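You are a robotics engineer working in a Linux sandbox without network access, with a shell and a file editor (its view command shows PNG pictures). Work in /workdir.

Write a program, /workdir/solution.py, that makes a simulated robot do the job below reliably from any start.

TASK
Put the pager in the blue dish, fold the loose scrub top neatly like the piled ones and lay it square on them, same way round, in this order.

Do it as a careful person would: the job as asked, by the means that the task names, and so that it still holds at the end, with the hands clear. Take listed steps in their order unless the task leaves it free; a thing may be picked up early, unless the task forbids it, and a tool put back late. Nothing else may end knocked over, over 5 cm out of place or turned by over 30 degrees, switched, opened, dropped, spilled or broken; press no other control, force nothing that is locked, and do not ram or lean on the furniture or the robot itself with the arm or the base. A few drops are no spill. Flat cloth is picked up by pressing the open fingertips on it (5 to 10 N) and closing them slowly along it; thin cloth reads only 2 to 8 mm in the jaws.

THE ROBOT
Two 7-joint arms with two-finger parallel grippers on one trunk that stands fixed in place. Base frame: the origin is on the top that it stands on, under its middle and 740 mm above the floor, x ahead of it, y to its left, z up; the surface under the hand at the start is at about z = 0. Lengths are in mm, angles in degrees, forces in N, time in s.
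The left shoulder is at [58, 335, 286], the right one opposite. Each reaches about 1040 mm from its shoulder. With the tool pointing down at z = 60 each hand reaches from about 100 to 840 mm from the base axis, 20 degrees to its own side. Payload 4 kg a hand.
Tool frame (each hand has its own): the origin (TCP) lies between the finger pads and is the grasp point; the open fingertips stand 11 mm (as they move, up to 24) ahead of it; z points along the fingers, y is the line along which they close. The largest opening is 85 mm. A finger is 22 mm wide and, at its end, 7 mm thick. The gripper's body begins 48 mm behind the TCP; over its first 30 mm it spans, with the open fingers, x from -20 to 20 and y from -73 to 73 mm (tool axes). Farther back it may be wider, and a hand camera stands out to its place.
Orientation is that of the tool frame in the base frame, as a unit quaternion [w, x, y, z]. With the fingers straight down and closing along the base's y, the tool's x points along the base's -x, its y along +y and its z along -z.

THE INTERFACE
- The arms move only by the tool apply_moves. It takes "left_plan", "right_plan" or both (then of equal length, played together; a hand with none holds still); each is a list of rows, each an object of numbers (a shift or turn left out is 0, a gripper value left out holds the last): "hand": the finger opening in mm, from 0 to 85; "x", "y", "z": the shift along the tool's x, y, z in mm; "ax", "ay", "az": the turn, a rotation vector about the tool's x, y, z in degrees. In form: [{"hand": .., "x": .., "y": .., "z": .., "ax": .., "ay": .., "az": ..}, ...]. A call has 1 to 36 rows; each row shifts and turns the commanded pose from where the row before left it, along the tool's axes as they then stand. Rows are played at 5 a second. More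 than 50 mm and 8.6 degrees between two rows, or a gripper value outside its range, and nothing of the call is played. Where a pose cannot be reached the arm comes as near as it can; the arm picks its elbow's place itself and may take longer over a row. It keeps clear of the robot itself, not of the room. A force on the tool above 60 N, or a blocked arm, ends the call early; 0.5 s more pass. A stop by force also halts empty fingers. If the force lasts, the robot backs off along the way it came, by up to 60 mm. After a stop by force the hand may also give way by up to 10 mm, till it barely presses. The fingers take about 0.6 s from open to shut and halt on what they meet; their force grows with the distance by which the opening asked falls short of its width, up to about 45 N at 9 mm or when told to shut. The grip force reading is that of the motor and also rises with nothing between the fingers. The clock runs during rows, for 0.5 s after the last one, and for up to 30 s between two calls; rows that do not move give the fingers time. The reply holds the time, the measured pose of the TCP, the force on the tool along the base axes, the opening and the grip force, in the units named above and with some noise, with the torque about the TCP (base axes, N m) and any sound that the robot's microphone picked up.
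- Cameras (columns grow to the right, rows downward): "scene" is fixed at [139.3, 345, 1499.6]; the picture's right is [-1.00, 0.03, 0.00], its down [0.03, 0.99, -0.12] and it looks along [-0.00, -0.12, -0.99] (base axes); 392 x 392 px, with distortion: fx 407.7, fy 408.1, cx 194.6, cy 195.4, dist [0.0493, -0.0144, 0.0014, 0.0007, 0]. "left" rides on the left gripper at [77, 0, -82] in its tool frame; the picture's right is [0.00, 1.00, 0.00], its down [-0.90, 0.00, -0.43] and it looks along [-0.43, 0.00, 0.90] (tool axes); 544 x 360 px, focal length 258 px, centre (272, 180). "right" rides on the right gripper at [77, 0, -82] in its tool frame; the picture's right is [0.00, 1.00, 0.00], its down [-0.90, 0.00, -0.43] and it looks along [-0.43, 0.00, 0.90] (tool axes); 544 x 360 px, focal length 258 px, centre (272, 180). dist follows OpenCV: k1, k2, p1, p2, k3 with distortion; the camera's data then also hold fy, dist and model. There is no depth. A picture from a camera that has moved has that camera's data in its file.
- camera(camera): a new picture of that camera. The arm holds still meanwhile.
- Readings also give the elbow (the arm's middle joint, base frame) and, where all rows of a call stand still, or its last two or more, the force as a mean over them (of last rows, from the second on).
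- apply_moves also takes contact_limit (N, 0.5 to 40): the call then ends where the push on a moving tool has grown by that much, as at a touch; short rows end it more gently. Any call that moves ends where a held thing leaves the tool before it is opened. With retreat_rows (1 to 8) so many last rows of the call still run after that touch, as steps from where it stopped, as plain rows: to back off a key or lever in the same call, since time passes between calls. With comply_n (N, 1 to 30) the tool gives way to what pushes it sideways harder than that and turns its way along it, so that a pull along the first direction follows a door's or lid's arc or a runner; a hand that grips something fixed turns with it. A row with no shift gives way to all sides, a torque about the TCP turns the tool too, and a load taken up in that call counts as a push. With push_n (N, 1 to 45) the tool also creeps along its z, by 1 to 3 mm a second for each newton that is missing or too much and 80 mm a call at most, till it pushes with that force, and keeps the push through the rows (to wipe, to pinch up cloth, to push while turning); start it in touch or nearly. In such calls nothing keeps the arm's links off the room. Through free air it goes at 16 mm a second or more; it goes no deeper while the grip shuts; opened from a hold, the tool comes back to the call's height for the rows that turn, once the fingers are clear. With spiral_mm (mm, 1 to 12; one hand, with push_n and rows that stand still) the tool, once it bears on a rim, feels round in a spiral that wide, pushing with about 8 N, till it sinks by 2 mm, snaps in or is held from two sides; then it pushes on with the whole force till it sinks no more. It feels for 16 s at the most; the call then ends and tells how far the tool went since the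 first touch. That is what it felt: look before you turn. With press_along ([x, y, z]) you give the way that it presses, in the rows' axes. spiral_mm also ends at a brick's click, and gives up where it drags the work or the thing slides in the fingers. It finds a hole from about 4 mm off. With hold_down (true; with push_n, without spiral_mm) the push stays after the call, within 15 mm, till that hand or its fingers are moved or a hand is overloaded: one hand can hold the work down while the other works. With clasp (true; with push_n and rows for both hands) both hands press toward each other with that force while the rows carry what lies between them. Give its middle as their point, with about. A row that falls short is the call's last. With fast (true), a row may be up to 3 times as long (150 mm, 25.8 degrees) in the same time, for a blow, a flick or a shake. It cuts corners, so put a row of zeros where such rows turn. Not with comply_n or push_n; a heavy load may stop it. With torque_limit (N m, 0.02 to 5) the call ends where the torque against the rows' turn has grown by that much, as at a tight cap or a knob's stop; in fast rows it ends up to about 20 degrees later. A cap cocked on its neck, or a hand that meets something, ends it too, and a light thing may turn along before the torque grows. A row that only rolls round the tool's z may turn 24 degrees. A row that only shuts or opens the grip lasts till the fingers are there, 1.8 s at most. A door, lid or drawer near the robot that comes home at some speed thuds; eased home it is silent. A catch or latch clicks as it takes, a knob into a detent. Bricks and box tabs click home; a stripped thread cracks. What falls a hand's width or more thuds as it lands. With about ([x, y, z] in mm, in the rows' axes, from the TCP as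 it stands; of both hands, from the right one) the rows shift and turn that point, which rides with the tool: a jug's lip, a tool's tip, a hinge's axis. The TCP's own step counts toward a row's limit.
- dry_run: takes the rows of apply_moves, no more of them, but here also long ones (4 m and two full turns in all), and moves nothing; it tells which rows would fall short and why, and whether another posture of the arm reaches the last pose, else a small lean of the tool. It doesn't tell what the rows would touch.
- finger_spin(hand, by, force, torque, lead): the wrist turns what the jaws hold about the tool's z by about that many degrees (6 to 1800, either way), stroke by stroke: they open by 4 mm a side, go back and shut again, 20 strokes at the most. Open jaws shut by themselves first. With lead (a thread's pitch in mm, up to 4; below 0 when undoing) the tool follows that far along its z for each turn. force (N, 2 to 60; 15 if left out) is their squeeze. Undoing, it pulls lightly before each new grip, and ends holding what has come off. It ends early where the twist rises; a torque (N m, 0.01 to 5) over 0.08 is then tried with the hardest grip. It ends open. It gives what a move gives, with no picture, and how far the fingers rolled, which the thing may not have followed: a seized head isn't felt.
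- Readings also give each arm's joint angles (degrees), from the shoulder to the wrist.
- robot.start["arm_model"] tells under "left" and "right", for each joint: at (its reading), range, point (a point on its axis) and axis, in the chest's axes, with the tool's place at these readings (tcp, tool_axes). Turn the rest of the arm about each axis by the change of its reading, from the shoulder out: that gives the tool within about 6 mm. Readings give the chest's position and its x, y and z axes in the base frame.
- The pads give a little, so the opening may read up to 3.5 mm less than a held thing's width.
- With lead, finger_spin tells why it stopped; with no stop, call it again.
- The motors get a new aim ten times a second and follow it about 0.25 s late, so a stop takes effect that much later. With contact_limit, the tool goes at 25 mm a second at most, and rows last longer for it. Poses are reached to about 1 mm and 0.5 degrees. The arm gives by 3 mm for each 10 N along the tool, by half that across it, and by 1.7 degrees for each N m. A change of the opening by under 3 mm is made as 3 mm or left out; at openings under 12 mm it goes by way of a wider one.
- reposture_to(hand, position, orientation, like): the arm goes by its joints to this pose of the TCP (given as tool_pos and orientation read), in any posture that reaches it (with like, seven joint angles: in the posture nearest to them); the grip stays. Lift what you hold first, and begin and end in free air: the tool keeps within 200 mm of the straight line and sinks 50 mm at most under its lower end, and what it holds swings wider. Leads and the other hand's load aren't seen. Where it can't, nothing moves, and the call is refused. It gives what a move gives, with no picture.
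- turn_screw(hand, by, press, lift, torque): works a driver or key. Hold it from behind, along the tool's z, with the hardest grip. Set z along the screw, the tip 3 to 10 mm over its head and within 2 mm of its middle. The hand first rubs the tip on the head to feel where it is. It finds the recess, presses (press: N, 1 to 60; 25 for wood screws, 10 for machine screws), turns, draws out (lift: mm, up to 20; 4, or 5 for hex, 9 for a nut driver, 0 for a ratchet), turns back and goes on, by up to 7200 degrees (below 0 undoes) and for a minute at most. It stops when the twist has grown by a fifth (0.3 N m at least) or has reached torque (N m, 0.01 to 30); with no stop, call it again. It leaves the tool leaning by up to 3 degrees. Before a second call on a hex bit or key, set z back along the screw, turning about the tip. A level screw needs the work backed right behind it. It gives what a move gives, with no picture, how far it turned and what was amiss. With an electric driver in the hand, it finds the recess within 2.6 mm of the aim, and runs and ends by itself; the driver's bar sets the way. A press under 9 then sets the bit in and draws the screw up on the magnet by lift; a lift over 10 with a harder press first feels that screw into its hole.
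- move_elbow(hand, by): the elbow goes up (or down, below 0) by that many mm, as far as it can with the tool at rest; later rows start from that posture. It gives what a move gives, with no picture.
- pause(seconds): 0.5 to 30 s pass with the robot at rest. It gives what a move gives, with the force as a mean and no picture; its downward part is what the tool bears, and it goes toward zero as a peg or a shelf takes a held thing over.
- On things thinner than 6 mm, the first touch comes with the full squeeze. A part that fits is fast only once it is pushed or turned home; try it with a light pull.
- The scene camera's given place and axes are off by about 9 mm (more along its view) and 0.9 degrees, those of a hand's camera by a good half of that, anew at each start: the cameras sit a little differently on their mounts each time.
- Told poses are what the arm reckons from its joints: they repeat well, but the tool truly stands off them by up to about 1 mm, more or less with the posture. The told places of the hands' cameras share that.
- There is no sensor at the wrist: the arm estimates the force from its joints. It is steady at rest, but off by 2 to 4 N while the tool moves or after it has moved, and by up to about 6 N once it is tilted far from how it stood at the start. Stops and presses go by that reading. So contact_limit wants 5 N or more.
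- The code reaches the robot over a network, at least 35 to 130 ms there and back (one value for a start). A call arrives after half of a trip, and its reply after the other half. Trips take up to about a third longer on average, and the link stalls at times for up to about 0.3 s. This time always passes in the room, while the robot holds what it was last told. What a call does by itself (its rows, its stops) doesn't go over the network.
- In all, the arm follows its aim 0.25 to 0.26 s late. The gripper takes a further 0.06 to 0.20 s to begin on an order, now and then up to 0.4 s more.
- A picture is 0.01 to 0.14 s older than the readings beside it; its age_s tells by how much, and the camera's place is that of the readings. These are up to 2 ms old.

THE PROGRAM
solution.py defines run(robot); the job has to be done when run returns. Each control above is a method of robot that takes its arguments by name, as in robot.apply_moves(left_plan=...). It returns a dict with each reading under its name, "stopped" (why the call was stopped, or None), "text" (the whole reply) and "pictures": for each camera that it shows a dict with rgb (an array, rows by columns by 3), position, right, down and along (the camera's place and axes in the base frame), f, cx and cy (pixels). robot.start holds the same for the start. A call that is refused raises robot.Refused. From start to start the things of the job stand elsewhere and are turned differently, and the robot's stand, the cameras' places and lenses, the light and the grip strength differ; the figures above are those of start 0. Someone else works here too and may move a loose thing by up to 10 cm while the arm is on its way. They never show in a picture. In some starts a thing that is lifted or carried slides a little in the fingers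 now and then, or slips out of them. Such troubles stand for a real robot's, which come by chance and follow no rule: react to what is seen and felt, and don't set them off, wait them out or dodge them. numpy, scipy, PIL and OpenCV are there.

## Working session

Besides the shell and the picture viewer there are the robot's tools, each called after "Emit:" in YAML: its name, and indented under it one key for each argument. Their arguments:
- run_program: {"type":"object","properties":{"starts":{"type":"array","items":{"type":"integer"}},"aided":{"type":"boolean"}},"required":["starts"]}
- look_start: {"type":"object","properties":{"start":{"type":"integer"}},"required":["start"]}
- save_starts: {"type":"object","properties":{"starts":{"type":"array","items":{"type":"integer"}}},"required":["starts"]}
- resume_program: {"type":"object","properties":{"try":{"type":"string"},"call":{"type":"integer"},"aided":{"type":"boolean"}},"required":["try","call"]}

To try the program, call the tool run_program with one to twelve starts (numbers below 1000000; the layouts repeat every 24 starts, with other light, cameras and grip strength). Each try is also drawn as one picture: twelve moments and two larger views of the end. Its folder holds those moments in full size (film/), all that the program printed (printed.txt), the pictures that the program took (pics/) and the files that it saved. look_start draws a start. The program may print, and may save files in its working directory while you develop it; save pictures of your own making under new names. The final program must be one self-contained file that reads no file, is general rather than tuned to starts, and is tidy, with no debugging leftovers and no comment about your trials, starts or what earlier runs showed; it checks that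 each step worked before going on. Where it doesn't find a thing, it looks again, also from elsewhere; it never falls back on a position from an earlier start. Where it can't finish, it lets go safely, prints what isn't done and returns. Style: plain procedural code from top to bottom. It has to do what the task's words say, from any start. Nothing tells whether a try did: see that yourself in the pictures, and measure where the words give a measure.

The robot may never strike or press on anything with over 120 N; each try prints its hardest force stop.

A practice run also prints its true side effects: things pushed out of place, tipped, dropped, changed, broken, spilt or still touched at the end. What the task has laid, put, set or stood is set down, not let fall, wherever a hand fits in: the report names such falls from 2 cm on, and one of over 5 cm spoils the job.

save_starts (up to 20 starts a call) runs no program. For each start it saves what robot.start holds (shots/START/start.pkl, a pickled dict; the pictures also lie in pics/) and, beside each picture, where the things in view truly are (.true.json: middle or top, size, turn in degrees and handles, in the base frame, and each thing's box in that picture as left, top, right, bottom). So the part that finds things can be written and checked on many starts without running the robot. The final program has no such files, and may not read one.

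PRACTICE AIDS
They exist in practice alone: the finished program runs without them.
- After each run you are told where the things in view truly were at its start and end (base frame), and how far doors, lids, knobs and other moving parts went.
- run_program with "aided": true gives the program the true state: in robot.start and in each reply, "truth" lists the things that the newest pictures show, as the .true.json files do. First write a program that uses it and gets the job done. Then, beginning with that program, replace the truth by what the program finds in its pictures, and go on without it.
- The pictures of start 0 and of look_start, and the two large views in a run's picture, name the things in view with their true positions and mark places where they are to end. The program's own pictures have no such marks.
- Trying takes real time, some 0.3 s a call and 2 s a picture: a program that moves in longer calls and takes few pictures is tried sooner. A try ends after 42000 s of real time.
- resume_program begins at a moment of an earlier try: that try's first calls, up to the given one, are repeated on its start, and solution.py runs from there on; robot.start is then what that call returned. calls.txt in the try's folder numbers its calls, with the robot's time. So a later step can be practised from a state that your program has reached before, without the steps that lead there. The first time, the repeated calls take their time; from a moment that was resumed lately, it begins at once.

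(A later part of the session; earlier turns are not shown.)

```bash
cd /workdir; cat src/c_vision.py
```

```text
# ---------------------------------------------------------------- pictures

def project(picture, points):
    """Pixels of base points; those behind the camera fall outside the picture."""
    ray = points - picture["position"]
    depth = np.maximum(ray @ picture["along"], 1e-3)
    return np.stack([picture["cx"] + picture["f"] * (ray @ picture["right"]) / depth,
                     picture["cy"] + picture["f"] * (ray @ picture["down"]) / depth], -1)


def sample(pictures, name, xy, z):
    """The named map's values at places at height z, each from the nearest camera that shows it; else nan."""
    points = np.concatenate([xy, np.full(xy.shape[:-1] + (1,), float(z))], -1)
    values, nearest = np.full(xy.shape[:-1], np.nan, np.float32), np.inf
    for picture in pictures:
        pixels = np.clip(project(picture, points), -10, 5000).astype(np.float32)
        seen = cv2.remap(picture[name], pixels[..., 0], pixels[..., 1], cv2.INTER_LINEAR, borderValue=np.nan)
        distance = np.where(np.isnan(seen), np.inf, np.linalg.norm(points - picture["position"], axis=-1))
        values, nearest = np.where(distance < nearest, seen, values), np.minimum(distance, nearest)
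    return values


def finger_edges(side, opening):
    """Points on four edges of an open fingertip, in the tool frame, clockwise for the right one."""
    inner, outer, tip = side * opening / 2, side * (opening / 2 + 7.3), 11.0
    edges = [((11, outer, tip - 11), (11, outer, tip - 2)),
             ((11, outer - side, tip), (11, inner + 1.5 * side, tip)),
             ((9, inner, tip), (-8, inner, tip)),
             ((-10.5, inner, tip - 3), (-10.5, inner, tip - 22))]
    return np.array([np.linspace(a, b, 8) for a, b in edges])


def corrected(picture, error):
    """The picture with its camera shifted along its own axes and rolled."""
    right, down, along = picture["right"], picture["down"], picture["along"]
    return dict(picture, position=picture["position"] + error[0] * right + error[1] * down + error[2] * along,
                right=right + error[3] * down, down=down - error[3] * right)


def mount_error(picture, pose, opening):
    """The correction that puts the open fingertips where the picture has them; None if unclear."""
    light = np.log(cv2.GaussianBlur(picture["rgb"].astype(np.float32).mean(2), (0, 0), 0.8) + 10)
    error = np.zeros(4)
    for search in (np.arange(-36, 36.1, 1.0), np.arange(-4, 4.1, 0.2)):
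        shifts = np.stack(np.meshgrid(search, search), -1).reshape(-1, 2)
        camera, rows, found = corrected(picture, error), [], []
        for side in (-1, 1):
            points = pose[0] + finger_edges(side, opening) @ pose[1].T
            pixels = project(camera, points)
            along = pixels[:, -1:] - pixels[:, :1]
            across = 1.5 * side * along[..., ::-1] * [-1, 1] / np.linalg.norm(along, axis=2, keepdims=True)
            contrast = 0
            for sign in (1, -1):
                at = ((pixels + sign * across).reshape(-1, 2) + shifts[:, None]).astype(np.float32)
                contrast = contrast + sign * cv2.remap(light, at[..., 0], at[..., 1], cv2.INTER_LINEAR)
            score = np.sqrt(np.maximum(contrast.reshape(-1, 4, 8).mean(2), 0)).mean(1)
            if score.max() < 0.45:
                return None
            u, v = (pixels[2, 0] - [picture["cx"], picture["cy"]]) / picture["f"]
            depth = (points[2, 0] - camera["position"]) @ camera["along"]
            rows += [[-1 / depth, 0, u / depth, v], [0, -1 / depth, v / depth, -u]]
            found += list(shifts[score.argmax()] / picture["f"])
        error = error + np.linalg.solve(rows, found)
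    return error if abs(np.degrees(error[3])) < 1.4 else None


def prepare(picture, pose, opening, error):
    """The picture with its camera corrected, and maps of what it shows (nan where the fingers are)."""
    picture = corrected(picture, error)
    rgb = cv2.GaussianBlur(picture["rgb"].astype(np.float32), (0, 0), 0.7) + 2
    plain = rgb[rgb.max(2) < 1.3 * rgb.min(2)]
    if len(plain) > 2000:
        light = plain.mean(1)
        white = np.median(plain[light >= np.percentile(light, 70)], 0)
    else:
        white = np.full(3, 2 * np.median(rgb))
    rgb = rgb / white
    red, green, blue = rgb[..., 0], rgb[..., 1], rgb[..., 2]
    cloth = np.minimum(((green - red) / (green + red) - 0.12) * 8, (1.17 - blue / green) * 5)
    cloth = np.where(rgb.max(2) < 0.09, -1, cloth)
    dish = np.minimum(blue / red - 1.9, (blue / green - 1.45) * 2)
    lime = np.where(green > red, np.clip((green - blue) / (green + blue) * 10 - 0.3, 0, 1), 0) * (cloth < 0)
    tips = project(picture, pose[0] + np.array([[13, -opening / 2, 26 - opening / 6],
                                                [-11, -opening / 2, 26 - opening / 6],
                                                [-11, opening / 2, 26 - opening / 6]]) @ pose[1].T)
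    rows, columns = np.mgrid[:rgb.shape[0], :rgb.shape[1]]
    aside = abs(columns - tips[1:, 0].mean()) - (tips[2, 0] - tips[1, 0]) / 2
    below = rows - tips[0, 1] + 1
    hidden = (below > 0) & (aside > -6) & ((aside < 38 + 1.3 * below) | (below > 80)) | (below > 115)
    maps = {"cloth": np.clip(cloth, -1, 1), "dish": np.clip(dish, -1, 1), "light": rgb.mean(2), "lime": lime}
    for name, image in maps.items():
        picture[name] = np.where(hidden, np.nan, image).astype(np.float32)
    return picture


def plan_view(pictures, name, middle, reach, z, step):
    """A map of the named kind on the plane at height z, and the place of each of its cells."""
    span = np.arange(-reach, reach, step)
    cells = np.asarray(middle) + np.stack(np.meshgrid(span, span, indexing="ij"), -1)
    return sample(pictures, name, cells, z), cells


def patches(pictures, name, middle, reach, z, step=2.0, close=6.0):
    """Connected patches of the named kind, holes filled, largest first."""
    values, cells = plan_view(pictures, name, middle, reach, z, step)
    kernel = np.ones((2 * round(close / step / 2) + 1,) * 2, np.uint8)
    mask = cv2.morphologyEx((values > 0).astype(np.uint8), cv2.MORPH_CLOSE, kernel)
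    unseen, found = cv2.dilate(np.isnan(values).astype(np.uint8), np.ones((5, 5), np.uint8)), []
    for contour in cv2.findContours(mask, cv2.RETR_EXTERNAL, cv2.CHAIN_APPROX_NONE)[0]:
        area = cv2.contourArea(contour) * step ** 2
        if area > 500:
            border = cells[contour[:, 0, 1], contour[:, 0, 0]]
            centre, size, angle = cv2.minAreaRect(border.astype(np.float32))
            found.append({"frame": (np.array(centre), angle if size[0] > size[1] else angle + 90),
                          "size": np.array([max(size), min(size)]) + step, "area": area, "border": border,
                          "whole": unseen[contour[:, 0, 1], contour[:, 0, 0]].mean() < 0.12})
    return sorted(found, key=lambda patch: -patch["area"])


def stations(lines, spacing=6.0):
    """Points along counter-clockwise outlines, with their outward normals."""
    points, normals = [], []
    for line in lines:
        for a, b in zip(np.array(line[:-1], float), np.array(line[1:], float)):
            count = max(1, round(norm(b - a) / spacing))
            points += [a + (b - a) * (k + 0.5) / count for k in range(count)]
            normals += [unit(azimuth(b - a) - 90)] * count
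    return np.array(points), np.array(normals)


def edge_gaps(pictures, name, points, normals, z, reach):
    """How far along each normal the nearest outer edge lies, and which points are in view."""
    steps = np.arange(-reach - 4, reach + 4.1, 1.0)
    values = sample(pictures, name, points[:, None] + steps[:, None] * normals[:, None], z)
    leaves = (values[:, :-7] > 0) & (values[:, 3:-4] > 0) & (values[:, 4:-3] <= 0) & (values[:, 7:] <= 0)
    at = steps[3:-4] + 0.5
    nearest = np.where(leaves, abs(at), np.inf).argmin(1)
    return np.where(leaves.any(1), at[nearest], np.nan), np.isfinite(values[:, len(steps) // 2])


def align(pictures, name, lines, frame, z, reach=40, slack=4.0):
    """Moves a frame till its outlines lie on the picture's edges. Also gives the share that does."""
    local, local_normals = stations(lines)
    for scale in np.geomspace(reach, slack, 8):
        points, normals = to_base(frame, local), local_normals @ axes_of(frame)
        gaps, _ = edge_gaps(pictures, name, points, normals, z, min(reach, round(2 * scale)))
        pivot, seen = points.mean(0), np.isfinite(gaps)
        arms = points - pivot
        rows = np.column_stack([normals, (arms[:, 0] * normals[:, 1] - arms[:, 1] * normals[:, 0]) / 100])[seen]
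        weighted = rows / (1 + (gaps[seen, None] / scale * 2) ** 2)
        move = np.linalg.solve(weighted.T @ rows + 0.3 * np.eye(3), weighted.T @ gaps[seen])
        turn = np.degrees(move[2] / 100)
        frame = (to_base((pivot + move[:2], turn), frame[0] - pivot), frame[1] + turn)
    gaps, in_view = edge_gaps(pictures, name, to_base(frame, local), local_normals @ axes_of(frame), z, reach)
    return frame, (abs(gaps) < slack).sum() / max(in_view.sum(), 0.4 * len(local))


def edge_point(pictures, frame, point, facing, length=50, z=8, reach=45):
    """The cloth's edge near a point of a frame, facing that way, in the frame; None if unseen."""
    points = point + np.arange(-length / 2, length / 2 + 1, 4.0)[:, None] * unit(facing + 90)
    normals = np.tile(unit(facing + frame[1]), (len(points), 1))
    gaps, _ = edge_gaps(pictures, "cloth", to_base(frame, points), normals, z, reach)
    return point + np.nanmedian(gaps) * unit(facing) if np.isfinite(gaps).mean() > 0.4 else None


def lettering(pictures, middle, reach, z):
    """Middle and direction of the white lettering on the cloth, or None."""
    values, cells = plan_view(pictures, "cloth", middle, reach, z, 1.5)
    light, _ = plan_view(pictures, "light", middle, reach, z, 1.5)
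    cloth = (values > 0).astype(np.uint8)
    if not cloth.any():
        return None
    inside = cv2.erode(cv2.morphologyEx(cloth, cv2.MORPH_CLOSE, np.ones((21, 21), np.uint8)), np.ones((7, 7), np.uint8))
    letters = ((inside > 0) & (values < 0.6) & (light > 1.22 * np.median(light[cloth > 0]))).astype(np.uint8)
    count, labels = cv2.connectedComponents(cv2.dilate(letters, np.ones((7, 7), np.uint8)))
    best = None
    for label in range(1, count):
        points = cells[(labels == label) & (letters > 0)]
        if len(points) > 60:
            spread, directions = np.linalg.eigh(np.cov(points.T))
            if 18 < np.sqrt(spread[1]) < 40 and np.sqrt(spread[0]) < 9 and (best is None or len(points) > best[0]):
                best = len(points), points.mean(0), azimuth(directions[:, 1])
    return best and best[1:]


# ---------------------------------------------------------------- finding the things

def find_table_edge(pictures):
    """The table's far edge as a frame whose x points off the table, or None."""
    points, slopes = [], []
    for picture in pictures:
        light, cells = plan_view([picture], "light", (450, 0), 800, 0, 4.0)
        things = np.fmax(*[sample([picture], name, cells, 0) for name in ("cloth", "dish")]) > 0
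        slope = np.stack(np.gradient(np.log(light + 0.1)), -1)
        keep = (np.linalg.norm(slope, axis=2) > 0.02) & (cv2.dilate(things.astype(np.uint8), np.ones((9, 9))) == 0)
        points.append(cells[keep])
        slopes.append(np.clip(slope[keep], -0.2, 0.2))
    points, slopes = np.concatenate(points), np.concatenate(slopes)
    best, bell = (0, 0, 0), np.exp(-(np.arange(-6, 7) / 3) ** 2)
    for angles in (np.arange(-80, 80.1, 1.0), np.arange(-1, 1.01, 0.2)):
        for angle in best[1] + angles:
            drops = np.histogram(points @ unit(angle), np.arange(199, 1000, 2), weights=-slopes @ unit(angle))[0]
            drops = np.convolve(drops, bell, "same")
            best = max(best, (drops.max(), angle, 200 + 2 * drops.argmax()))
    return (best[2] * unit(best[1]), best[1]) if best[0] > 12 else None


def find_pager(pictures, middle, reach, z=PAGER_HEIGHT):
    """The pager's frame, by matching a drawing of its face, or None."""
    best, angles = (0, np.asarray(middle), 0), np.arange(0, 360, 15.0)
    for step in (2.0, 1.0):
        span = np.arange(-46, 46.1, step)
        grid = np.stack(np.meshgrid(span, span, indexing="ij"), -1)
        light, cells = plan_view(pictures, "light", best[1], reach + 46, z, step)
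        lime = np.nan_to_num(sample(pictures, "lime", cells, z))
        coloured = np.fmax(*[sample(pictures, name, cells, z) for name in ("cloth", "dish")]) > 0
        light = np.where(coloured | np.isnan(light), 0.7, np.minimum(light, 0.9)).astype(np.float32)
        half, best = len(span) // 2, (0, *best[1:])
        for angle in best[2] + angles:
            x, y = np.moveaxis(to_local((0, angle), grid), -1, 0)
            display = (abs(x) < 30) & (abs(y - 7) < 10)
            keys = (abs(x) < 26) & (abs(wrap(x, 19)) < 6) & (abs(y + 13) < 4)
            body = (abs(x) < PAGER_SIZE[0] / 2) & (abs(y) < PAGER_SIZE[1] / 2) & ~display & ~keys
            score = 0
            for seen, drawn in ((light, ~body), (lime, display)):
                drawn = cv2.GaussianBlur(drawn.astype(np.float32), (0, 0), 2 / step)
                spread = np.sqrt(abs(cv2.blur(seen ** 2, x.shape) - cv2.blur(seen, x.shape) ** 2)) + 0.02
                match = cv2.filter2D(seen, -1, (drawn - drawn.mean()) / drawn.std() / drawn.size) / spread
                score = score + match[half:-half, half:-half] / 2
            row, column = np.unravel_index(score.argmax(), score.shape)
            if score[row, column] > best[0]:
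                best = score[row, column], cells[row + half, column + half], angle
        reach, angles = 8, np.arange(-12, 12.1, 1.5)
    state['score']=best[0] #DBG
    return best[1:] if best[0] > 0.48 else None


def find_dish(pictures, middle, reach):
    """The blue dish's frame, or None."""
    for picture in pictures:
        for patch in patches([picture], "dish", middle, reach, DISH_HEIGHT / 2):
            if patch["whole"] and np.all(abs(patch["size"] - 8 - DISH_SIZE) < 22):
                return patch["frame"]
    return None


def find_pile(pictures, middle, reach, z):
    """The frame of the pile's top piece, x toward its collar, or None."""
    for picture in pictures:
        for patch in patches([picture], "cloth", middle, reach, z, 4.0):
            if patch["whole"] and np.all(abs(patch["size"] - PILE_SIZE) < 50):
                centre, angle = patch["frame"]
                fits = [align([picture], "cloth", [PILE_OUTLINE], (centre, angle + turn), z, 24) for turn in (0, 180)]
                frame, share = max(fits, key=lambda fit: fit[1])
                if share > 0.45:
                    return frame
    return None


def find_outline(pictures, name, outline, guess, z, reach=40):
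    """The frame near a guessed one in which an outline lies on the picture's edges, or None."""
    frame, share = align(pictures, name, [outline], guess, z, reach)
    dbg('  outline', name, 'moved', to_local(guess, frame[0]), round(frame[1] - guess[1], 1), 'share', round(share, 2)) #DBG
    return frame if share > 0.55 else None


def find_loose_top(pictures, middle, reach):
    """The loose top's frame, from its lettering and the shoulder on that side, or None."""
    for picture in pictures:
        for patch in patches([picture], "cloth", middle, reach, 6, 4.0):
            found = patch["size"][0] > 450 and lettering([picture], patch["frame"][0], 220, 8)
            for turn in (-90, 90) if found else ():
                guess = (to_base((found[0], found[1] + turn), np.negative(LETTERING)), found[1] + turn)
                frame, share = align([picture], "cloth", [neck_outline(-340, -60)], guess, 4, 30)
                if share > 0.7:
                    return frame
    return None


def find_hem_corner(pictures, top):
    """The hem's corner that lay under the flat sleeve, as a frame with the cloth between its axes."""
    near = to_base(top, (-145, -375))
    borders = [patch["border"] for patch in patches(pictures, "cloth", near, 160, 2) if patch["area"] > 3000]
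    borders = [border for border in borders if np.median(to_local(state["room"], border)[:, 1]) > 0]
    if not borders:
        return None
    tip = borders[0][np.argmax(borders[0] @ unit(top[1] - 70))]
    return find_outline(pictures, "cloth", [(0, 90), (0, 0), (90, 0)], (tip, top[1] + 65), 2, 25)


def find_strip_end(pictures, body, half_widths):
    """The hem's two corners, near the robot and far from it, in the body's frame; None if unseen."""
    corners = []
    for side, half in zip((1, -1), half_widths):
        edge = edge_point(pictures, body, (HEM + 60, side * half), side * 90)
        if edge is None:
            return None
        hem = edge_point(pictures, body, (HEM, edge[1] - side * 25), 180, 30)
        corners.append(np.array([HEM if hem is None else hem[0], edge[1]]))
    return corners


def find_shoulders(pictures, packet):
    """The folded top's shoulder edges and its sides beside them, left and right; None if unseen."""
    sides = [edge_point(pictures, packet, (-35, side * SHOULDER_WIDTH / 2), side * 90, 24, 10, 35) for side in (1, -1)]
    ends = [edge_point(pictures, packet, (0, side * 108), 0, 16, 3, 30) for side in (1, -1)]
    if any(edge is None for edge in sides + ends):
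        return None
    return np.array([[end[0], side[1]] for end, side in zip(ends, sides)])


def find_packet(pictures, guess):
    """The folded top's frame (origin between its shoulders) and its length from there; None if unseen."""
    for patch in patches(pictures, "cloth", guess[0], 300, 12, 1.5):
        if patch["whole"] and np.all(abs(patch["size"] - PILE_SIZE) < 70):
            frame = (patch["frame"][0], guess[1] + wrap(patch["frame"][1] - guess[1], 180))
            edges = [edge_point(pictures, frame, (x, side * patch["size"][1] / 2), side * 90, 60, 12)
                     for x in (-120, 90) for side in (1, -1)]
            if all(edge is not None for edge in edges):
                back, front = to_base(frame, (edges[0] + edges[1]) / 2), to_base(frame, (edges[2] + edges[3]) / 2)
                frame = (front, azimuth(front - back))
                outline = to_local(frame, patch["border"])[:, 0]
                shoulders = find_shoulders(pictures, (to_base(frame, (outline.max() - 22, 0)), frame[1]))
                dbg('  packet L', round(outline.max() - np.percentile(outline, 8)), 'W', round(edges[0][1] - edges[1][1]), round(edges[2][1] - edges[3][1]), shoulders) #DBG
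                if shoulders is not None:
                    front = outline.max() - 22 + shoulders[:, 0].mean()
                    return (to_base(frame, (front, 0)), frame[1]), front - np.percentile(outline, 8)
    return None
```

```bash
cd /workdir; wc src/*; head -c 28000 src/d_steps.py
```

```text
   95   423  2942 src/a_head.py
  253  1605 12359 src/b_motion.py
  328  2383 18759 src/c_vision.py
  593  3865 29114 src/d_steps.py
   64   463  3792 src/z_debug.py
 1333  8739 66966 total


# ---------------------------------------------------------------- looking

def calibrate(hand, picture):
    """How a hand's camera sits on its mount, by this picture and the earlier ones."""
    opening, errors = reading(hand, "width"), state["mount errors"][hand]
    if opening > 80 and len(errors) < 5:
        error = mount_error(picture, pose_of(hand), opening)
        if error is not None:
            errors.append(error)
            dbg('  mount', hand, error * [1, 1, 1, 57.3]) #DBG
    return np.median(errors, 0) if errors else np.zeros(4)


def look(hand):
    """A new, prepared picture from a hand's camera."""
    picture = state["robot"].camera(camera=hand)["pictures"][hand]
    dbg_look(hand, picture) #DBG
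    return prepare(picture, pose_of(hand), reading(hand, "width"), calibrate(hand, picture))


def viewpoint(hand, xy, z, heading):
    """An aim at height z that shows xy; where the hand has to lean, it stays back."""
    lean, inward = 6 * unit(heading) * (z > 350), -unit(outward(hand, xy))
    for back in range(0, 400, 20):
        target = aim(hand, xy + back * inward, z, heading, lean)
        if z * np.tan(np.radians((lean - target[4:]) @ inward)) < back + 40:
            break
    return target


def hover(spots):
    """Brings the open hands to where they show {hand: (xy, z, heading)}."""
    travel({hand: viewpoint(hand, *spot) for hand, spot in spots.items()})


def seek(hand, name, spot, find):
    """Looks from (xy, z, heading) till find() sees the thing, from higher up and other sides if need be."""
    xy, z, heading = spot
    for higher, turn in ((0, 0), (100, -35), (min(300, 520 - z), 25)):
        hover({hand: (xy, z + higher, heading + turn)})
        found = find([look(hand)])
        if found is not None:
            return found
        dbg('  not seen:', name) #DBG
    raise Trouble(f"could not find {name}")


def easy_heading(hand, xy, heading):
    """This heading or its opposite: the one that winds the wrist less and keeps the camera off the robot."""
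    out = outward(hand, xy)

    def trouble(angle):
        posts = (np.zeros(2), SHOULDER[HANDS[hand == "left"]][:2])
        return abs(angle - out) + 2 * max(0, 150 - min(norm(xy + 77 * unit(angle) - post) for post in posts))

    return min((out + wrap(heading + turn - out) for turn in (0, 180)), key=trouble)


# ---------------------------------------------------------------- places
# In the room's frame x = 0 is the table's far edge and y = 0 the side of the pile.
# The top is folded in a lane along the robot's front: x = 0 is its near fold, y = 0 its hem.

def room(x, y):
    return to_base(state["room"], (x, y))


def in_room(xy):
    return to_local(state["room"], xy)


def lane(x, y):
    return to_base(state["lane"], (x, y))


def facing(angle):
    return state["lane"][1] + angle


def off_pile(points):
    return clearance(state["pile"], PILE_SIZE, points)


def set_room(edge, pile):
    side = to_local(edge, to_base(pile, PILE_OUTLINE))[:, 1].max() + 8
    state["room"], state["pile"] = (to_base(edge, (0, side)), edge[1]), pile


def set_lane():
    """Lays the lane clear of the pile, the dish, the arms' feet and the table's edges.

    Its side is 1 if it lies to the robot's left, where both hands reach the hem, and -1 if it
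    lies to the right, where both reach the shoulders.
    """
    origins = np.stack(np.meshgrid(np.arange(80, 190, 3.0), np.arange(-600, 0, 3.0)), -1).reshape(-1, 1, 2)
    cloth = [(x, y) for x in range(0, 391, 39) for y in (0, 40, 80, 120, 250, 400, 550)]
    choices = []
    for angle in range(-15, 16):
        frames = (origins, angle)
        pile = off_pile(to_base(frames, cloth)).min(1)
        hand, collar = (clearance(state["dish"], DISH_SIZE, to_base(frames, points)).min(1) for points in
                        ([(-45, 640), (0, 655)], [(60, 685), (135, 670), (210, 685), (340, 625)]))
        depths = -in_room(to_base(frames, [(415, 550), (275, 650), (0, 0)]))[..., 0]
        feet = -to_local(frames, [SHOULDER[name][:2] for name in HANDS])[..., 0].max(1)
        wishes = ((pile, 44, 4), (pile, 56, 0.1), (hand, 12, 2), (collar, 0, 0.1), (feet, 100, 0.5),
                  (depths.min(1), 22, 1), (TABLE_DEPTH - depths.max(1), 0, 2))
        cost = sum(weight * np.maximum(least - gap, 0) ** 2 for gap, least, weight in wishes)
        ahead, aside = (to_base(frames, (0, -HEM / 2))[:, 0] @ axes_of((0, angle)).T).T
        cost = cost + 2 * angle ** 2 + 0.1 * (ahead - 167) ** 2 + 0.02 * (abs(aside) - 210) ** 2
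        choices.append((cost.min(), angle, origins[cost.argmin(), 0]))
    _, angle, origin = min(choices)
    state["lane"] = (origin, float(angle))
    state["side"] = 1 if lane(0, -HEM / 2)[1] > 0 else -1


# ---------------------------------------------------------------- the steps

def survey():
    """Finds the table's edge, the pile, the loose top, the dish and the pager."""
    finders = {"edge": find_table_edge,
               "pile": lambda pictures: find_pile(pictures, (450, 0), 850, 50),
               "top": lambda pictures: find_loose_top(pictures, (450, 0), 850),
               "dish": lambda pictures: find_dish(pictures, (450, 0), 850),
               "pager": lambda pictures: find_pager(pictures[-1:], (350, -200), 550)
               or find_pager(pictures[-2:-1], (350, 200), 550)}
    found = dict.fromkeys(finders)
    for hand in HANDS:
        if hand in state["reply"]["pictures"]:
            calibrate(hand, state["reply"]["pictures"][hand])
    for spots in (((380, 300), (380, -300)), ((450, 50), (680, -470)), ((250, 600), (300, -100))):
        travel({hand: aim(hand, spot, 490, 0, (12, 0)) for hand, spot in zip(HANDS, spots)})
        pictures = [look(hand) for hand in HANDS]
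        found = {name: found[name] or find(pictures) for name, find in finders.items()}
        if all(found.values()):
            state.update(found)
            set_room(found["edge"], found["pile"])
            dbg('survey', {k: (v[0].round().tolist(), round(v[1], 1)) for k, v in found.items()}) #DBG
            return
    raise Trouble("could not find the " + " or the ".join(name for name in found if not found[name]))


def locate_pager(hand, near):
    """The pager's frame as seen from right above it."""
    for _ in range(4):
        pager = seek(hand, "the pager", (near[0], 150, easy_heading(hand, near[0], near[1])),
                     lambda pictures: find_pager(pictures, near[0], 1.1 * reading(hand, "tool_pos")[2]))
        dbg('  pager', pager[0], round(pager[1]), round(state['score'], 2)) #DBG
        if norm(pager[0] - pose_of(hand)[0][:2]) < 25 and pose_of(hand)[0][2] < 200:
            break
        near = pager
    return pager


def pick_pager(hand, pager):
    """Grips the pager across its width, with the fingertips just clear of what it lies on."""
    heading = easy_heading(hand, pager[0], pager[1])
    move({hand: [aim(hand, pager[0], z, heading, level=True) for z in (90, 50)]}, opening=70)
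    move({hand: [aim(hand, pager[0], 22, heading, level=True)]}, 10, contact_limit=8)
    if state["reply"]["stopped"]:
        rise([hand], 5)
    set_opening([hand], 37)
    if abs(reading(hand, "width") - PAGER_SIZE[1]) > 6:
        raise Trouble("the fingers missed the pager")
    return aim_now(hand)[2]


def bring_pager(hand, grip_height):
    """Carries the pager low over the table and sets it down in the dish, wherever that now is."""
    start, dish, z = aim_now(hand), state["dish"], grip_height + 45
    heading = easy_heading(hand, dish[0], dish[1] + 90)
    ys = in_room(start[:2])[1], in_room(dish[0])[1]
    way = [shifted(start, z=45)]
    if abs(ys[1] - ys[0]) > 250:
        way += [aim(hand, room(-150, y), z, turn) for y, turn in zip(np.linspace(*ys, 5)[[1, 3]], (start[3], heading))]
    move({hand: way + [aim(hand, dish[0], z, heading)]}, 35)
    seen = find_outline([look(hand)], "dish", rectangle(DISH_SIZE), dish, DISH_HEIGHT - 2)
    for higher in (130, 260):
        if seen is None:
            move({hand: [aim(hand, dish[0], z + higher, heading)]})
            seen = find_dish([look(hand)], dish[0], 300)
    if seen is None:
        raise Trouble("could not find the dish")
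    state["dish"], heading = seen, heading + wrap(seen[1] + 90 - heading, 180)
    move({hand: [aim(hand, seen[0], height, heading, level=True) for height in (z, z - 12)]})
    for limit in (6, 8):
        move({hand: [aim(hand, seen[0], 22, heading, level=True)]}, 10, contact_limit=limit)
        if aim_now(hand)[2] < grip_height + 9:
            break
    if reading(hand, "width") < PAGER_SIZE[1] - 6:
        raise Trouble("the pager slipped out of the fingers")
    dbg_status('set down') #DBG
    set_opening([hand], 62)
    rise([hand], 60)


def put_pager_in_dish():
    upright = np.zeros((1, 2))
    hand = min(HANDS, key=lambda hand: sum(strain(hand, xyz(state[name][0], 25), upright)[0]
                                           for name in ("pager", "dish")))
    other = HANDS[hand == "left"]
    hover({other: (SHOULDER[other][:2] + (330, 150 if other == "left" else -150), 350, 0)})
    pager = state["pager"]
    for _ in range(7):
        pager = locate_pager(hand, pager)
        if norm(pager[0] - state["dish"][0]) < 200:
            state["dish"] = seek(hand, "the dish", (state["dish"][0], 220, aim_now(hand)[3]),
                                 lambda pictures: find_dish(pictures, state["dish"][0], 300))
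            corners = to_local(state["dish"], to_base(pager, rectangle(PAGER_SIZE)))
            dbg('  in dish', abs(corners).max(0)) #DBG
            if np.all(abs(corners) < np.array(DISH_SIZE) / 2):
                return
        try:
            bring_pager(hand, pick_pager(hand, pager))
        except Trouble as trouble:
            print(f"Taking the pager anew: {trouble}.")
            let_go()
        now = aim_now(hand)
        pager = (now[:2], now[3])
    raise Trouble("the pager would not stay in the fingers")


def over_pile(turn=-90):
    return state["pile"][0], 440, state["pile"][1] + turn


def over_packet():
    return state["packet"][0], 440, state["packet"][1] - 90 * state["side"]


def locate_pile(turn=-90):
    return seek("right", "the pile", over_pile(turn),
                lambda pictures: find_pile(pictures, state["pile"][0], 420, state.get("pile height", 60) - 10))


def measure_pile():
    """Finds the pile's place and, by a light touch, its height."""
    set_room(state["edge"], locate_pile())
    xy, heading = state["pile"][0], aim_now("right")[3]
    move({"right": [aim("right", xy, 150, heading, level=True)]})
    move({"right": [aim("right", xy, 20, heading, level=True)]}, 10, contact_limit=7)
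    state["pile height"] = aim_now("right")[2] - tip_height(aim_now("right"), 85)
    dbg_status('pile height %.1f' % state["pile height"]) #DBG
    rise(["right"], 150)


def locate_shoulder():
    """The loose top's frame as seen from right above its flat shoulder."""
    top = state["top"]
    for _ in range(4):
        hover({"left": (to_base(top, (-55, -230)), 150, top[1] - 28)})
        seen = find_outline([look("left")], "cloth", neck_outline(-330, -60), top, 3, 30)
        if seen is not None and norm(to_local(top, to_base(seen, (-55, -230))) - (-55, -230)) < 20:
            return seen
        middle = to_base(top, (-150, -50))
        top = seen or seek("left", "the loose top", (middle, 480, top[1]),
                           lambda pictures: find_loose_top(pictures, middle, 600))
    raise Trouble("could not find the loose top's shoulder")


def spread_top():
    """Lifts the top by a shoulder and the hem's corner on that side, and lays it out in the lane, face up."""
    set_lane()
    dbg('lane', state["lane"], state["side"]) #DBG
    top, flip = locate_shoulder(), 90 * (state["side"] - 1)
    pinch({"left": (to_base(top, (shoulder_x(232) - 6.5, -232)), top[1] - 28, 0)})
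    carry({"left": [(to_base(top, (-70, -120)), 220, top[1] + 20)]})
    corner = seek("right", "the hem's corner", (to_base(top, (-145, -365)), 170, top[1] + 150 + flip),
                  lambda pictures: find_hem_corner(pictures, top))
    dbg('corner', corner[0], round(corner[1])) #DBG
    pinch({"right": (to_base(corner, (23, 23)), corner[1] + 90 + flip, 0)}, height=-1)
    near = 115 + max(to_local(state["lane"], SHOULDER[hand][:2])[0] for hand in HANDS)
    far = 453
    while far > 350 and (min(off_pile(lane(far - 5, y)) for y in (25, 125)) < 40 or in_room(lane(far, 605))[0] > 20):
        far -= 5
    dbg('near', near, 'far', far) #DBG
    way = [(238, 630), (near + 120, 600), (near, far - near + 35), (far - 300, 340), (far, 40)]
    left = [(278, 425, 330, 45), (258, 545, 500, 70)] + [(x, 605, z, 70) for x, z in way]
    right = [(238, 85, 250, 130), (248, 50, 500, 100)] + [(min(x, far - 5), 25, z, 90) for x, z in way]
    carry({"left": [(lane(x, y), z, facing(turn)) for x, y, z, turn in left],
           "right": [(lane(x, y), z, facing(turn + flip)) for x, y, z, turn in right]})
    release(facing(0), [(5, 0, 0), (7, 15, 0)], opening=40)
    state["body"] = (lane(far - 212, 665), facing(90))


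def look_at_top(right, left, find_hem):
    """Looks at both ends of the top as it lies in the lane.

    Gives the picture of the neck, the neck's frame and what find_hem() sees in the body's frame.
    """
    body, heading = state["body"], facing(90 * state["side"])
    spots = {hand: (to_base(body, (x, -30)), 280, heading) for hand, x in zip(HANDS, (-60, HEM + 60))}
    hover(spots)

    def find_neck(pictures):
        neck = find_outline(pictures, "cloth", neck_outline(right, left), body, 4)
        return neck and (pictures, neck)

    pictures, neck = seek("left", "the collar", spots["left"], find_neck)
    state["body"] = (neck[0], facing(90))
    dbg('neck', neck[0], round(neck[1] - facing(90), 1)) #DBG
    return pictures, neck, seek("right", "the hem", spots["right"], find_hem)


def hem_near(pictures, y):
    """The hem's edge at y of the body's frame; its usual place if it touches the pile."""
    hem = edge_point(pictures, state["body"], (HEM, y), 180, z=3)
    return np.array([HEM, y]) if hem is None and off_pile(to_base(state["body"], (HEM, y))) < 33 else hem


def table_width(frame, point):
    """How far the table reaches from a point of a frame, straight across the lane."""
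    return -in_room(to_base(frame, point))[0] / unit(facing(0) - state["room"][1])[0]


def turn_over():
    """Lifts the top by its far fold line and lays it face down toward the robot, that side folded in."""
    _, neck, hem = look_at_top(-150, 130, lambda pictures: hem_near(pictures, -161))
    spots = to_base(neck, (shoulder_x(152) - 18, -152)), to_base(state["body"], hem + (22, 0))
    dbg('hem', hem, 'spots', spots) #DBG
    heading = facing(90 * state["side"])
    pinch({hand: (spot, heading, 0) for hand, spot in zip(HANDS, spots)})
    past_edge = table_width(state["lane"], (0, 450)) < 460
    hang = [(488, 520), (488, 400)] if past_edge else [(560, 540), (470, 450)]
    way = [(to_local(state["lane"], spots[0])[0] - 28, 100), (338, 540), *hang, (288, 300), (70, 110), (0, 33)]
    carry({hand: [(lane(x, y), z, heading) for x, z in way] for hand, y in zip(HANDS, (631, 25))})
    release(facing(180), [(20, 0, 0), (22, 15, 0)])
    state["body"] = (lane(135, 666), facing(90))


def fold_far_side():
    """Folds the far side in by its sleeve and the hem's corner."""
    pictures, _, (near, far) = look_at_top(-250, 60, lambda shown: find_strip_end(shown, state["body"], (125, 255)))
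    body, heading = state["body"], facing(90 * state["side"])
    reach = min(table_width(body, (-120, 0)) - 20, 275)
    sleeve = edge_point(pictures, body, (shoulder_x(reach - 15), 15 - reach), 0, 20, 3)
    fold = edge_point(pictures, body, (-100, 138), 90)
    if sleeve is None or fold is None:
        raise Trouble("the top does not lie flat")
    half = np.clip(SHOULDER_WIDTH - fold[1] + 4, 134, 148)
    spots = {"left": np.array([sleeve[0] - 36, -reach]), "right": far + (22, 22)}
    travels = {"left": 2 * (reach - half - 27), "right": 2 * (near[1] - far[1] - 22 - HEM_WIDTH - 22)}
    dbg('near', near, 'far', far, 'fold', fold, 'sleeve', sleeve, 'reach', reach, 'travels', travels) #DBG
    pinch({hand: (to_base(body, spot), heading, 0) for hand, spot in spots.items()}, height=0)
    ways = {}
    for hand, spot in spots.items():
        radius = (travels[hand] - 18) / 2
        arc = [(18 + radius * (1 - c), 29 + 0.9 * radius * s) for c, s in map(unit, range(30, 180, 30))]
        ways[hand] = [(to_base(body, spot + (0, y)), z, heading) for y, z in arc + [(travels[hand], 36)]]
    carry(ways, 25)
    release(facing(180), [(31, 0, 0), (33, 15, 0)])


def look_at_strip():
    """Checks the top as folded lengthwise. Gives the picture of its neck, its hem's corners and its chest's middle."""
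    halves = (SHOULDER_WIDTH / 2,) * 2
    pictures, _, corners = look_at_top(-110, 110, lambda pictures: find_strip_end(pictures, state["body"], halves))
    sides = [edge_point(pictures, state["body"], (-150, side * halves[0]), side * 90, 160) for side in (1, -1)]
    dbg('strip', corners, sides, [edge_point(pictures, state["body"], (x, -141), -90, 8) for x in (-40, -70, -100, -130)]) #DBG
    if any(side is None for side in sides) or corners[0][1] - corners[1][1] > HEM_WIDTH + 45:
        raise Trouble("the sides did not stay folded")
    return pictures, corners, (sides[0] + sides[1]) / 2


def bite_corners(left, right, toward):
    """Bites two corners of the strip, given in the body's frame. Gives the frame of that end, x along the strip."""
    spots = dict(zip(HANDS, to_base(state["body"], [left, right])))
    middle = (spots["left"] + spots["right"]) / 2
    end = (middle, azimuth(to_base(state["body"], toward) - middle))
    heading = end[1] - 90 * state["side"]
    hover({hand: (spot, 200, heading) for hand, spot in spots.items()})
    pinch({hand: (spot, heading, 0) for hand, spot in spots.items()}, 42, 3, end[1], 4)
    state["bites"] = {hand: to_local(end, spot) for hand, spot in spots.items()}
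    dbg_peek() #DBG
    return end


def carry_end(*legs):
    """Carries the bitten end along legs of (frame, [(x, z, slope of the cloth), ...]); a slanting end stays so."""
    carry({hand: [(to_base(frame, (x - inset * unit(slope)[0], 0.99 * y)), 24 + z - inset * unit(slope)[1],
                   frame[1] - 90 * state["side"]) for frame, way in legs for x, z, slope in way]
           for hand, (inset, y) in state["bites"].items()})


def lay_end_down(frame, way):
    """Brings the bitten end down low and taut along a way, and strokes it flat."""
    carry_end((frame, way))
    release(frame[1], [(0, -3, 0), (55, -3, 0), (57, 15, 0)])


def fold_hem_over():
    """Draws the strip toward the pile by its hem, and folds the hem over to the shoulders: face down."""
    _, (near, far), chest = look_at_strip()
    hem = bite_corners(far + (15, 6), near + (15, -6), chest)
    carry_end((hem, [(27, 80, 130), (57, 200, 110), (-23, 260, 130), (-133, 260, 140), (22, 280, 90), (110, 265, 60)]))
    guess = (to_base(hem, (402 - COLLAR_TIP, 0)), hem[1])
    pictures = [look(hand) for hand in HANDS]
    neck = ((find_outline(pictures, "cloth", neck_outline(-125, 125), guess, 4) or guess)[0], hem[1])
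    sides = [edge_point(pictures, neck, (-110, side * SHOULDER_WIDTH / 2), side * 90, 100) for side in (1, -1)]
    chest = to_base(neck, (-110, 0) if any(side is None for side in sides) else (sides[0] + sides[1]) / 2)
    chest = (chest, azimuth(chest - hem[0]))
    dbg('mid-arc', neck[0], sides, 'axis', hem[1], chest[1]) #DBG
    lay_end_down(chest, [(-105, 190, 45), (-48, 90, 25), (-20, 36, 10), (0, 18, 0)])
    state["packet"] = (to_base(chest, (110 + COLLAR_TIP - PILE_SIZE[0] / 2, 0)), chest[1])


def fold_shoulders_over():
    """Draws the strip beside the pile by its shoulders, and folds them over the hem: face up.

    The hands stay low, or the sleeves would fall open.
    """
    pictures, corners, _ = look_at_strip()
    shoulders = find_shoulders(pictures, state["body"])
    dbg('shoulders', shoulders) #DBG
    if shoulders is None:
        raise Trouble("could not find the strip's shoulders")
    neck = bite_corners(shoulders[0] + (-25, -9), shoulders[1] + (-25, 9), np.mean(corners, 0))
    guess = (room(-385, 232), state["room"][1] + 192)
    carry_end((neck, [(-15, 50, 150)]),
              (guess, [(-420, 80, 140), (-575, 100, 130), (-450, 130, 100), (-340, 115, 50), (-170, 115, 28)]))
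    pictures = [look(hand) for hand in HANDS]
    sides = [edge_point(pictures, guess, (-70, side * HEM_WIDTH / 2), side * 90, 80, 10, 70) for side in (1, -1)]
    end = edge_point(pictures, guess, (0, 0), 0, 220, 6, 70)
    aside = 0 if any(side is None for side in sides) else (sides[0][1] + sides[1][1]) / 2
    hem = to_base(guess, (0 if end is None else end[0], aside))
    hem = (hem, azimuth(hem - to_base(guess, (-575, 0))))
    dbg('mid-arc', sides, end, in_room(hem[0]), hem[1] - state["room"][1]) #DBG
    lay_end_down(hem, [(-66, 120, 24), (-6, 115, 20), (20, 70, 12), (30, 32, 6), (34, 14, 0)])
    state["packet"] = (to_base(hem, (85 - PILE_SIZE[0] / 2, 0)), hem[1])


def fold_across():
    if state["side"] > 0:
        fold_hem_over()
    else:
        fold_shoulders_over()


def turn_packet():
    """Slides the folded top round so that both hands reach its collar, clear of the robot's post."""
    if state["side"] > 0:
        (x, y, turn), lag, presses = (-275, 238, 24), 12, (85, -130)
    else:
        (x, y, turn), lag, presses = (-160, 215, 172), 4, (-130, 80)
    start, angle = state["packet"]
    end = room(x, y)

    def in_reach(heading):
        return strain("right", xyz(to_base((end, heading), (145, -105)), 95), -19 * unit(heading)[None])[0] < 900

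    while state["side"] > 0 and turn > 2 and not in_reach(state["room"][1] + turn + lag):
        turn -= 1
    dbg('turn', turn) #DBG
    turn = wrap(state["room"][1] + turn - angle)
    frames = [(start + (end - start) * share, angle + turn * share) for share in np.linspace(0, 1, 11)]
    press_and_slide({hand: [(to_base(frame, (press, 0)), frame[1] + 90 * (state["side"] - 1)) for frame in frames]
                     for hand, press in zip(HANDS, presses)}, 17, 4, 60)
    state["packet"] = (end, angle + turn + lag)


def locate_packet():
    """The folded top's frame (origin between its shoulders), its length from there and its width."""
    guess, side = state["packet"], state["side"]
    packet, length = seek("left", "the folded top", over_packet(), lambda pictures: find_packet(pictures, guess))
    if side < 0:
        untwist("left", aim_now("left"))
    hover({hand: (to_base(packet, (-35, y * side)), 140, packet[1] - 90 * side) for hand, y in zip(HANDS, (150, -55))})
    shoulders = find_shoulders([look(hand) for hand in HANDS], packet)
    dbg('packet', packet, 'length', length, 'near', shoulders) #DBG
    if shoulders is None:
        raise Trouble("could not find the folded top's shoulders")
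    return (to_base(packet, shoulders.mean(0)), packet[1]), length, shoulders[0, 1] - shoulders[1, 1]


def carry_packet(frame, way, floor=0):
    """Carries the packet's held end through [(x, z), ...] of a frame."""
    ways = {hand: [] for hand in HANDS}
    for hand, (y, lean) in state["grips"].items():
        for x, z in way:
            xy = to_base(frame, (x, y))
            ways[hand].append((xy, 24 + floor + z, frame[1] - 90, lean * unit(outward(hand, xy))))
    carry(ways, 32)


def lay_on_pile():
    """Takes the packet by its shoulders and hem and lays it on the pile, fold first.

    A face-down packet turns over on the way. A face-up one goes to a pile that the left
    hand only reaches leaning, and that lean makes it hang a little aside.
    """
    side, floor = state["side"], state["pile height"]
    hover({"left": over_packet(), "right": over_pile(90)})
    views = [locate_pile(turn) for turn in (90, -90)]
    pile = state["pile"] = ((views[0][0] + views[1][0]) / 2, views[0][1] + wrap(views[1][1] - views[0][1]) / 2)
    packet, length, width = locate_packet()
    half, heading, hem = width / 2 - 42, packet[1] - 90 * side, 2 * length - 640
    state["grips"] = {"left": (half, 0 if side > 0 else 42), "right": (-half, 0)}
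    opening, creep = 85, 36
    inside = float(np.clip(hem + 35 - opening, 5, 30)) if side > 0 else 30
    dbg('inside', inside) #DBG
    spots = {hand: to_base(packet, (-inside - opening / 2, y * side)) for hand, (y, _) in state["grips"].items()}
    pinch({hand: (spot, heading, 0) for hand, spot in spots.items()},
          opening, -2, packet[1] + 180, 10, creep, inside + 8 if side > 0 else 0)
    if side < 0:
        lean_grip("left", norm(aim("left", to_base(pile, (70, -half)), floor + 35, pile[1] + 90)[4:]))
    dbg_peek() #DBG

    held, hang = (to_base(packet, (-inside - opening / 2 - creep, 0)), heading + 90), length - inside - opening
    lift = [(-10, 60), (-50, 190), (-110, 310), (-130, 400)] if side > 0 else [(0, 400)]
    carry_packet(held, lift)
    fold = (to_base(pile, ((8 if side > 0 else -5) - length / 2, 0)), pile[1] + 180)
    between = ((to_base(held, (lift[-1][0], 0)) + fold[0]) / 2, held[1] + wrap(fold[1] - held[1]) / 2)
    carry_packet(between, [(0, 430)])
    landing = fold if side > 0 else (to_base(fold, (5, 15)), fold[1])
    carry_packet(landing, [(30, hang + 70), (30, hang + 25), (20, hang - 10), (-25, hang - 55)], floor)
    carry_packet(fold, [(-120, hang - 130), (70 - hang, 90), (-hang, 25) if side > 0 else (8 - hang, 50)], floor)
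    if side > 0:
        release(pile[1], [(44, 0, 12), (88 + inside, -4, 24), (123 + inside, -12, 24)])
    else:
        unpinch(pile[1], opening, floor)
        hover({"left": (room(-200, 400), 300, facing(0))})
        dbg_extra(81) #DBG
        for first, y in ((109, -half - 10), (119, half + 10)):
            stroke = [(to_base(pile, (x, y)), pile[1] + 90) for x in range(first, 146, 5)]
            press_and_slide({"right": stroke}, floor + 7, 5, 0)


def check_result():
    """Looks whether the top lies square on the pile, lettering up."""
    pile, z = state["pile"], state["pile height"]

    def find(pictures):
        words = lettering(pictures, pile[0], 200, z + 22)
        return words and (*words, patches(pictures, "cloth", pile[0], 400, z + 22)[0]["border"])

    hover({"left": (room(-200, 400), 300, facing(0)), "right": over_pile()})
    middle, angle, border = seek("right", "the lettering", over_pile(), find)
    shift = to_local(pile, middle) - LETTERING - (PILE_SIZE[0] / 2 - COLLAR_TIP, 0)
    overhang = abs(to_local(pile, border)).max(0) - np.array(PILE_SIZE) / 2
    dbg('lettering', shift, wrap(angle - pile[1] - 90, 180), 'overhang', overhang) #DBG
    dbg_extra() #DBG
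    if np.any(abs(shift) > (45, 25)) or max(overhang) > 25 or abs(wrap(angle - pile[1] - 90, 180)) > 15:
        raise Trouble("the top does not lie square on the pile")


def let_go():
    """Lowers what the hands hold till it rests, opens them and lifts them clear."""
    holding = [hand for hand in HANDS if 0.3 < reading(hand, "width") < PAGER_SIZE[1] + 6]
    if holding:
        move({hand: [shifted(aim_now(hand), z=min(0, 26 - aim_now(hand)[2]))] for hand in holding}, contact_limit=8)
    low = [hand for hand in HANDS if aim_now(hand)[2] < 200]
    if low or holding:
        set_opening(set(low + holding), 62)
        rise(set(low + holding), 100)


def attempt(step):
    """Does a step. If the cloth slips out, lays it back where it was taken and begins the step anew."""
    for _ in range(2):
        try:
            return step()
        except Slip as slip:
            print(f"Taking the top anew: {slip}.")
            dbg_status('SLIP'); dbg_peek() #DBG
            holding = [hand for hand in HANDS if holds(hand)]
            if holding:
                move({hand: [shifted(state["pinches"][hand], z=z) for z in (40, 4)] for hand in holding}, 25)
            let_go()
    return step()


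STEPS = [("finding the things", surv
```

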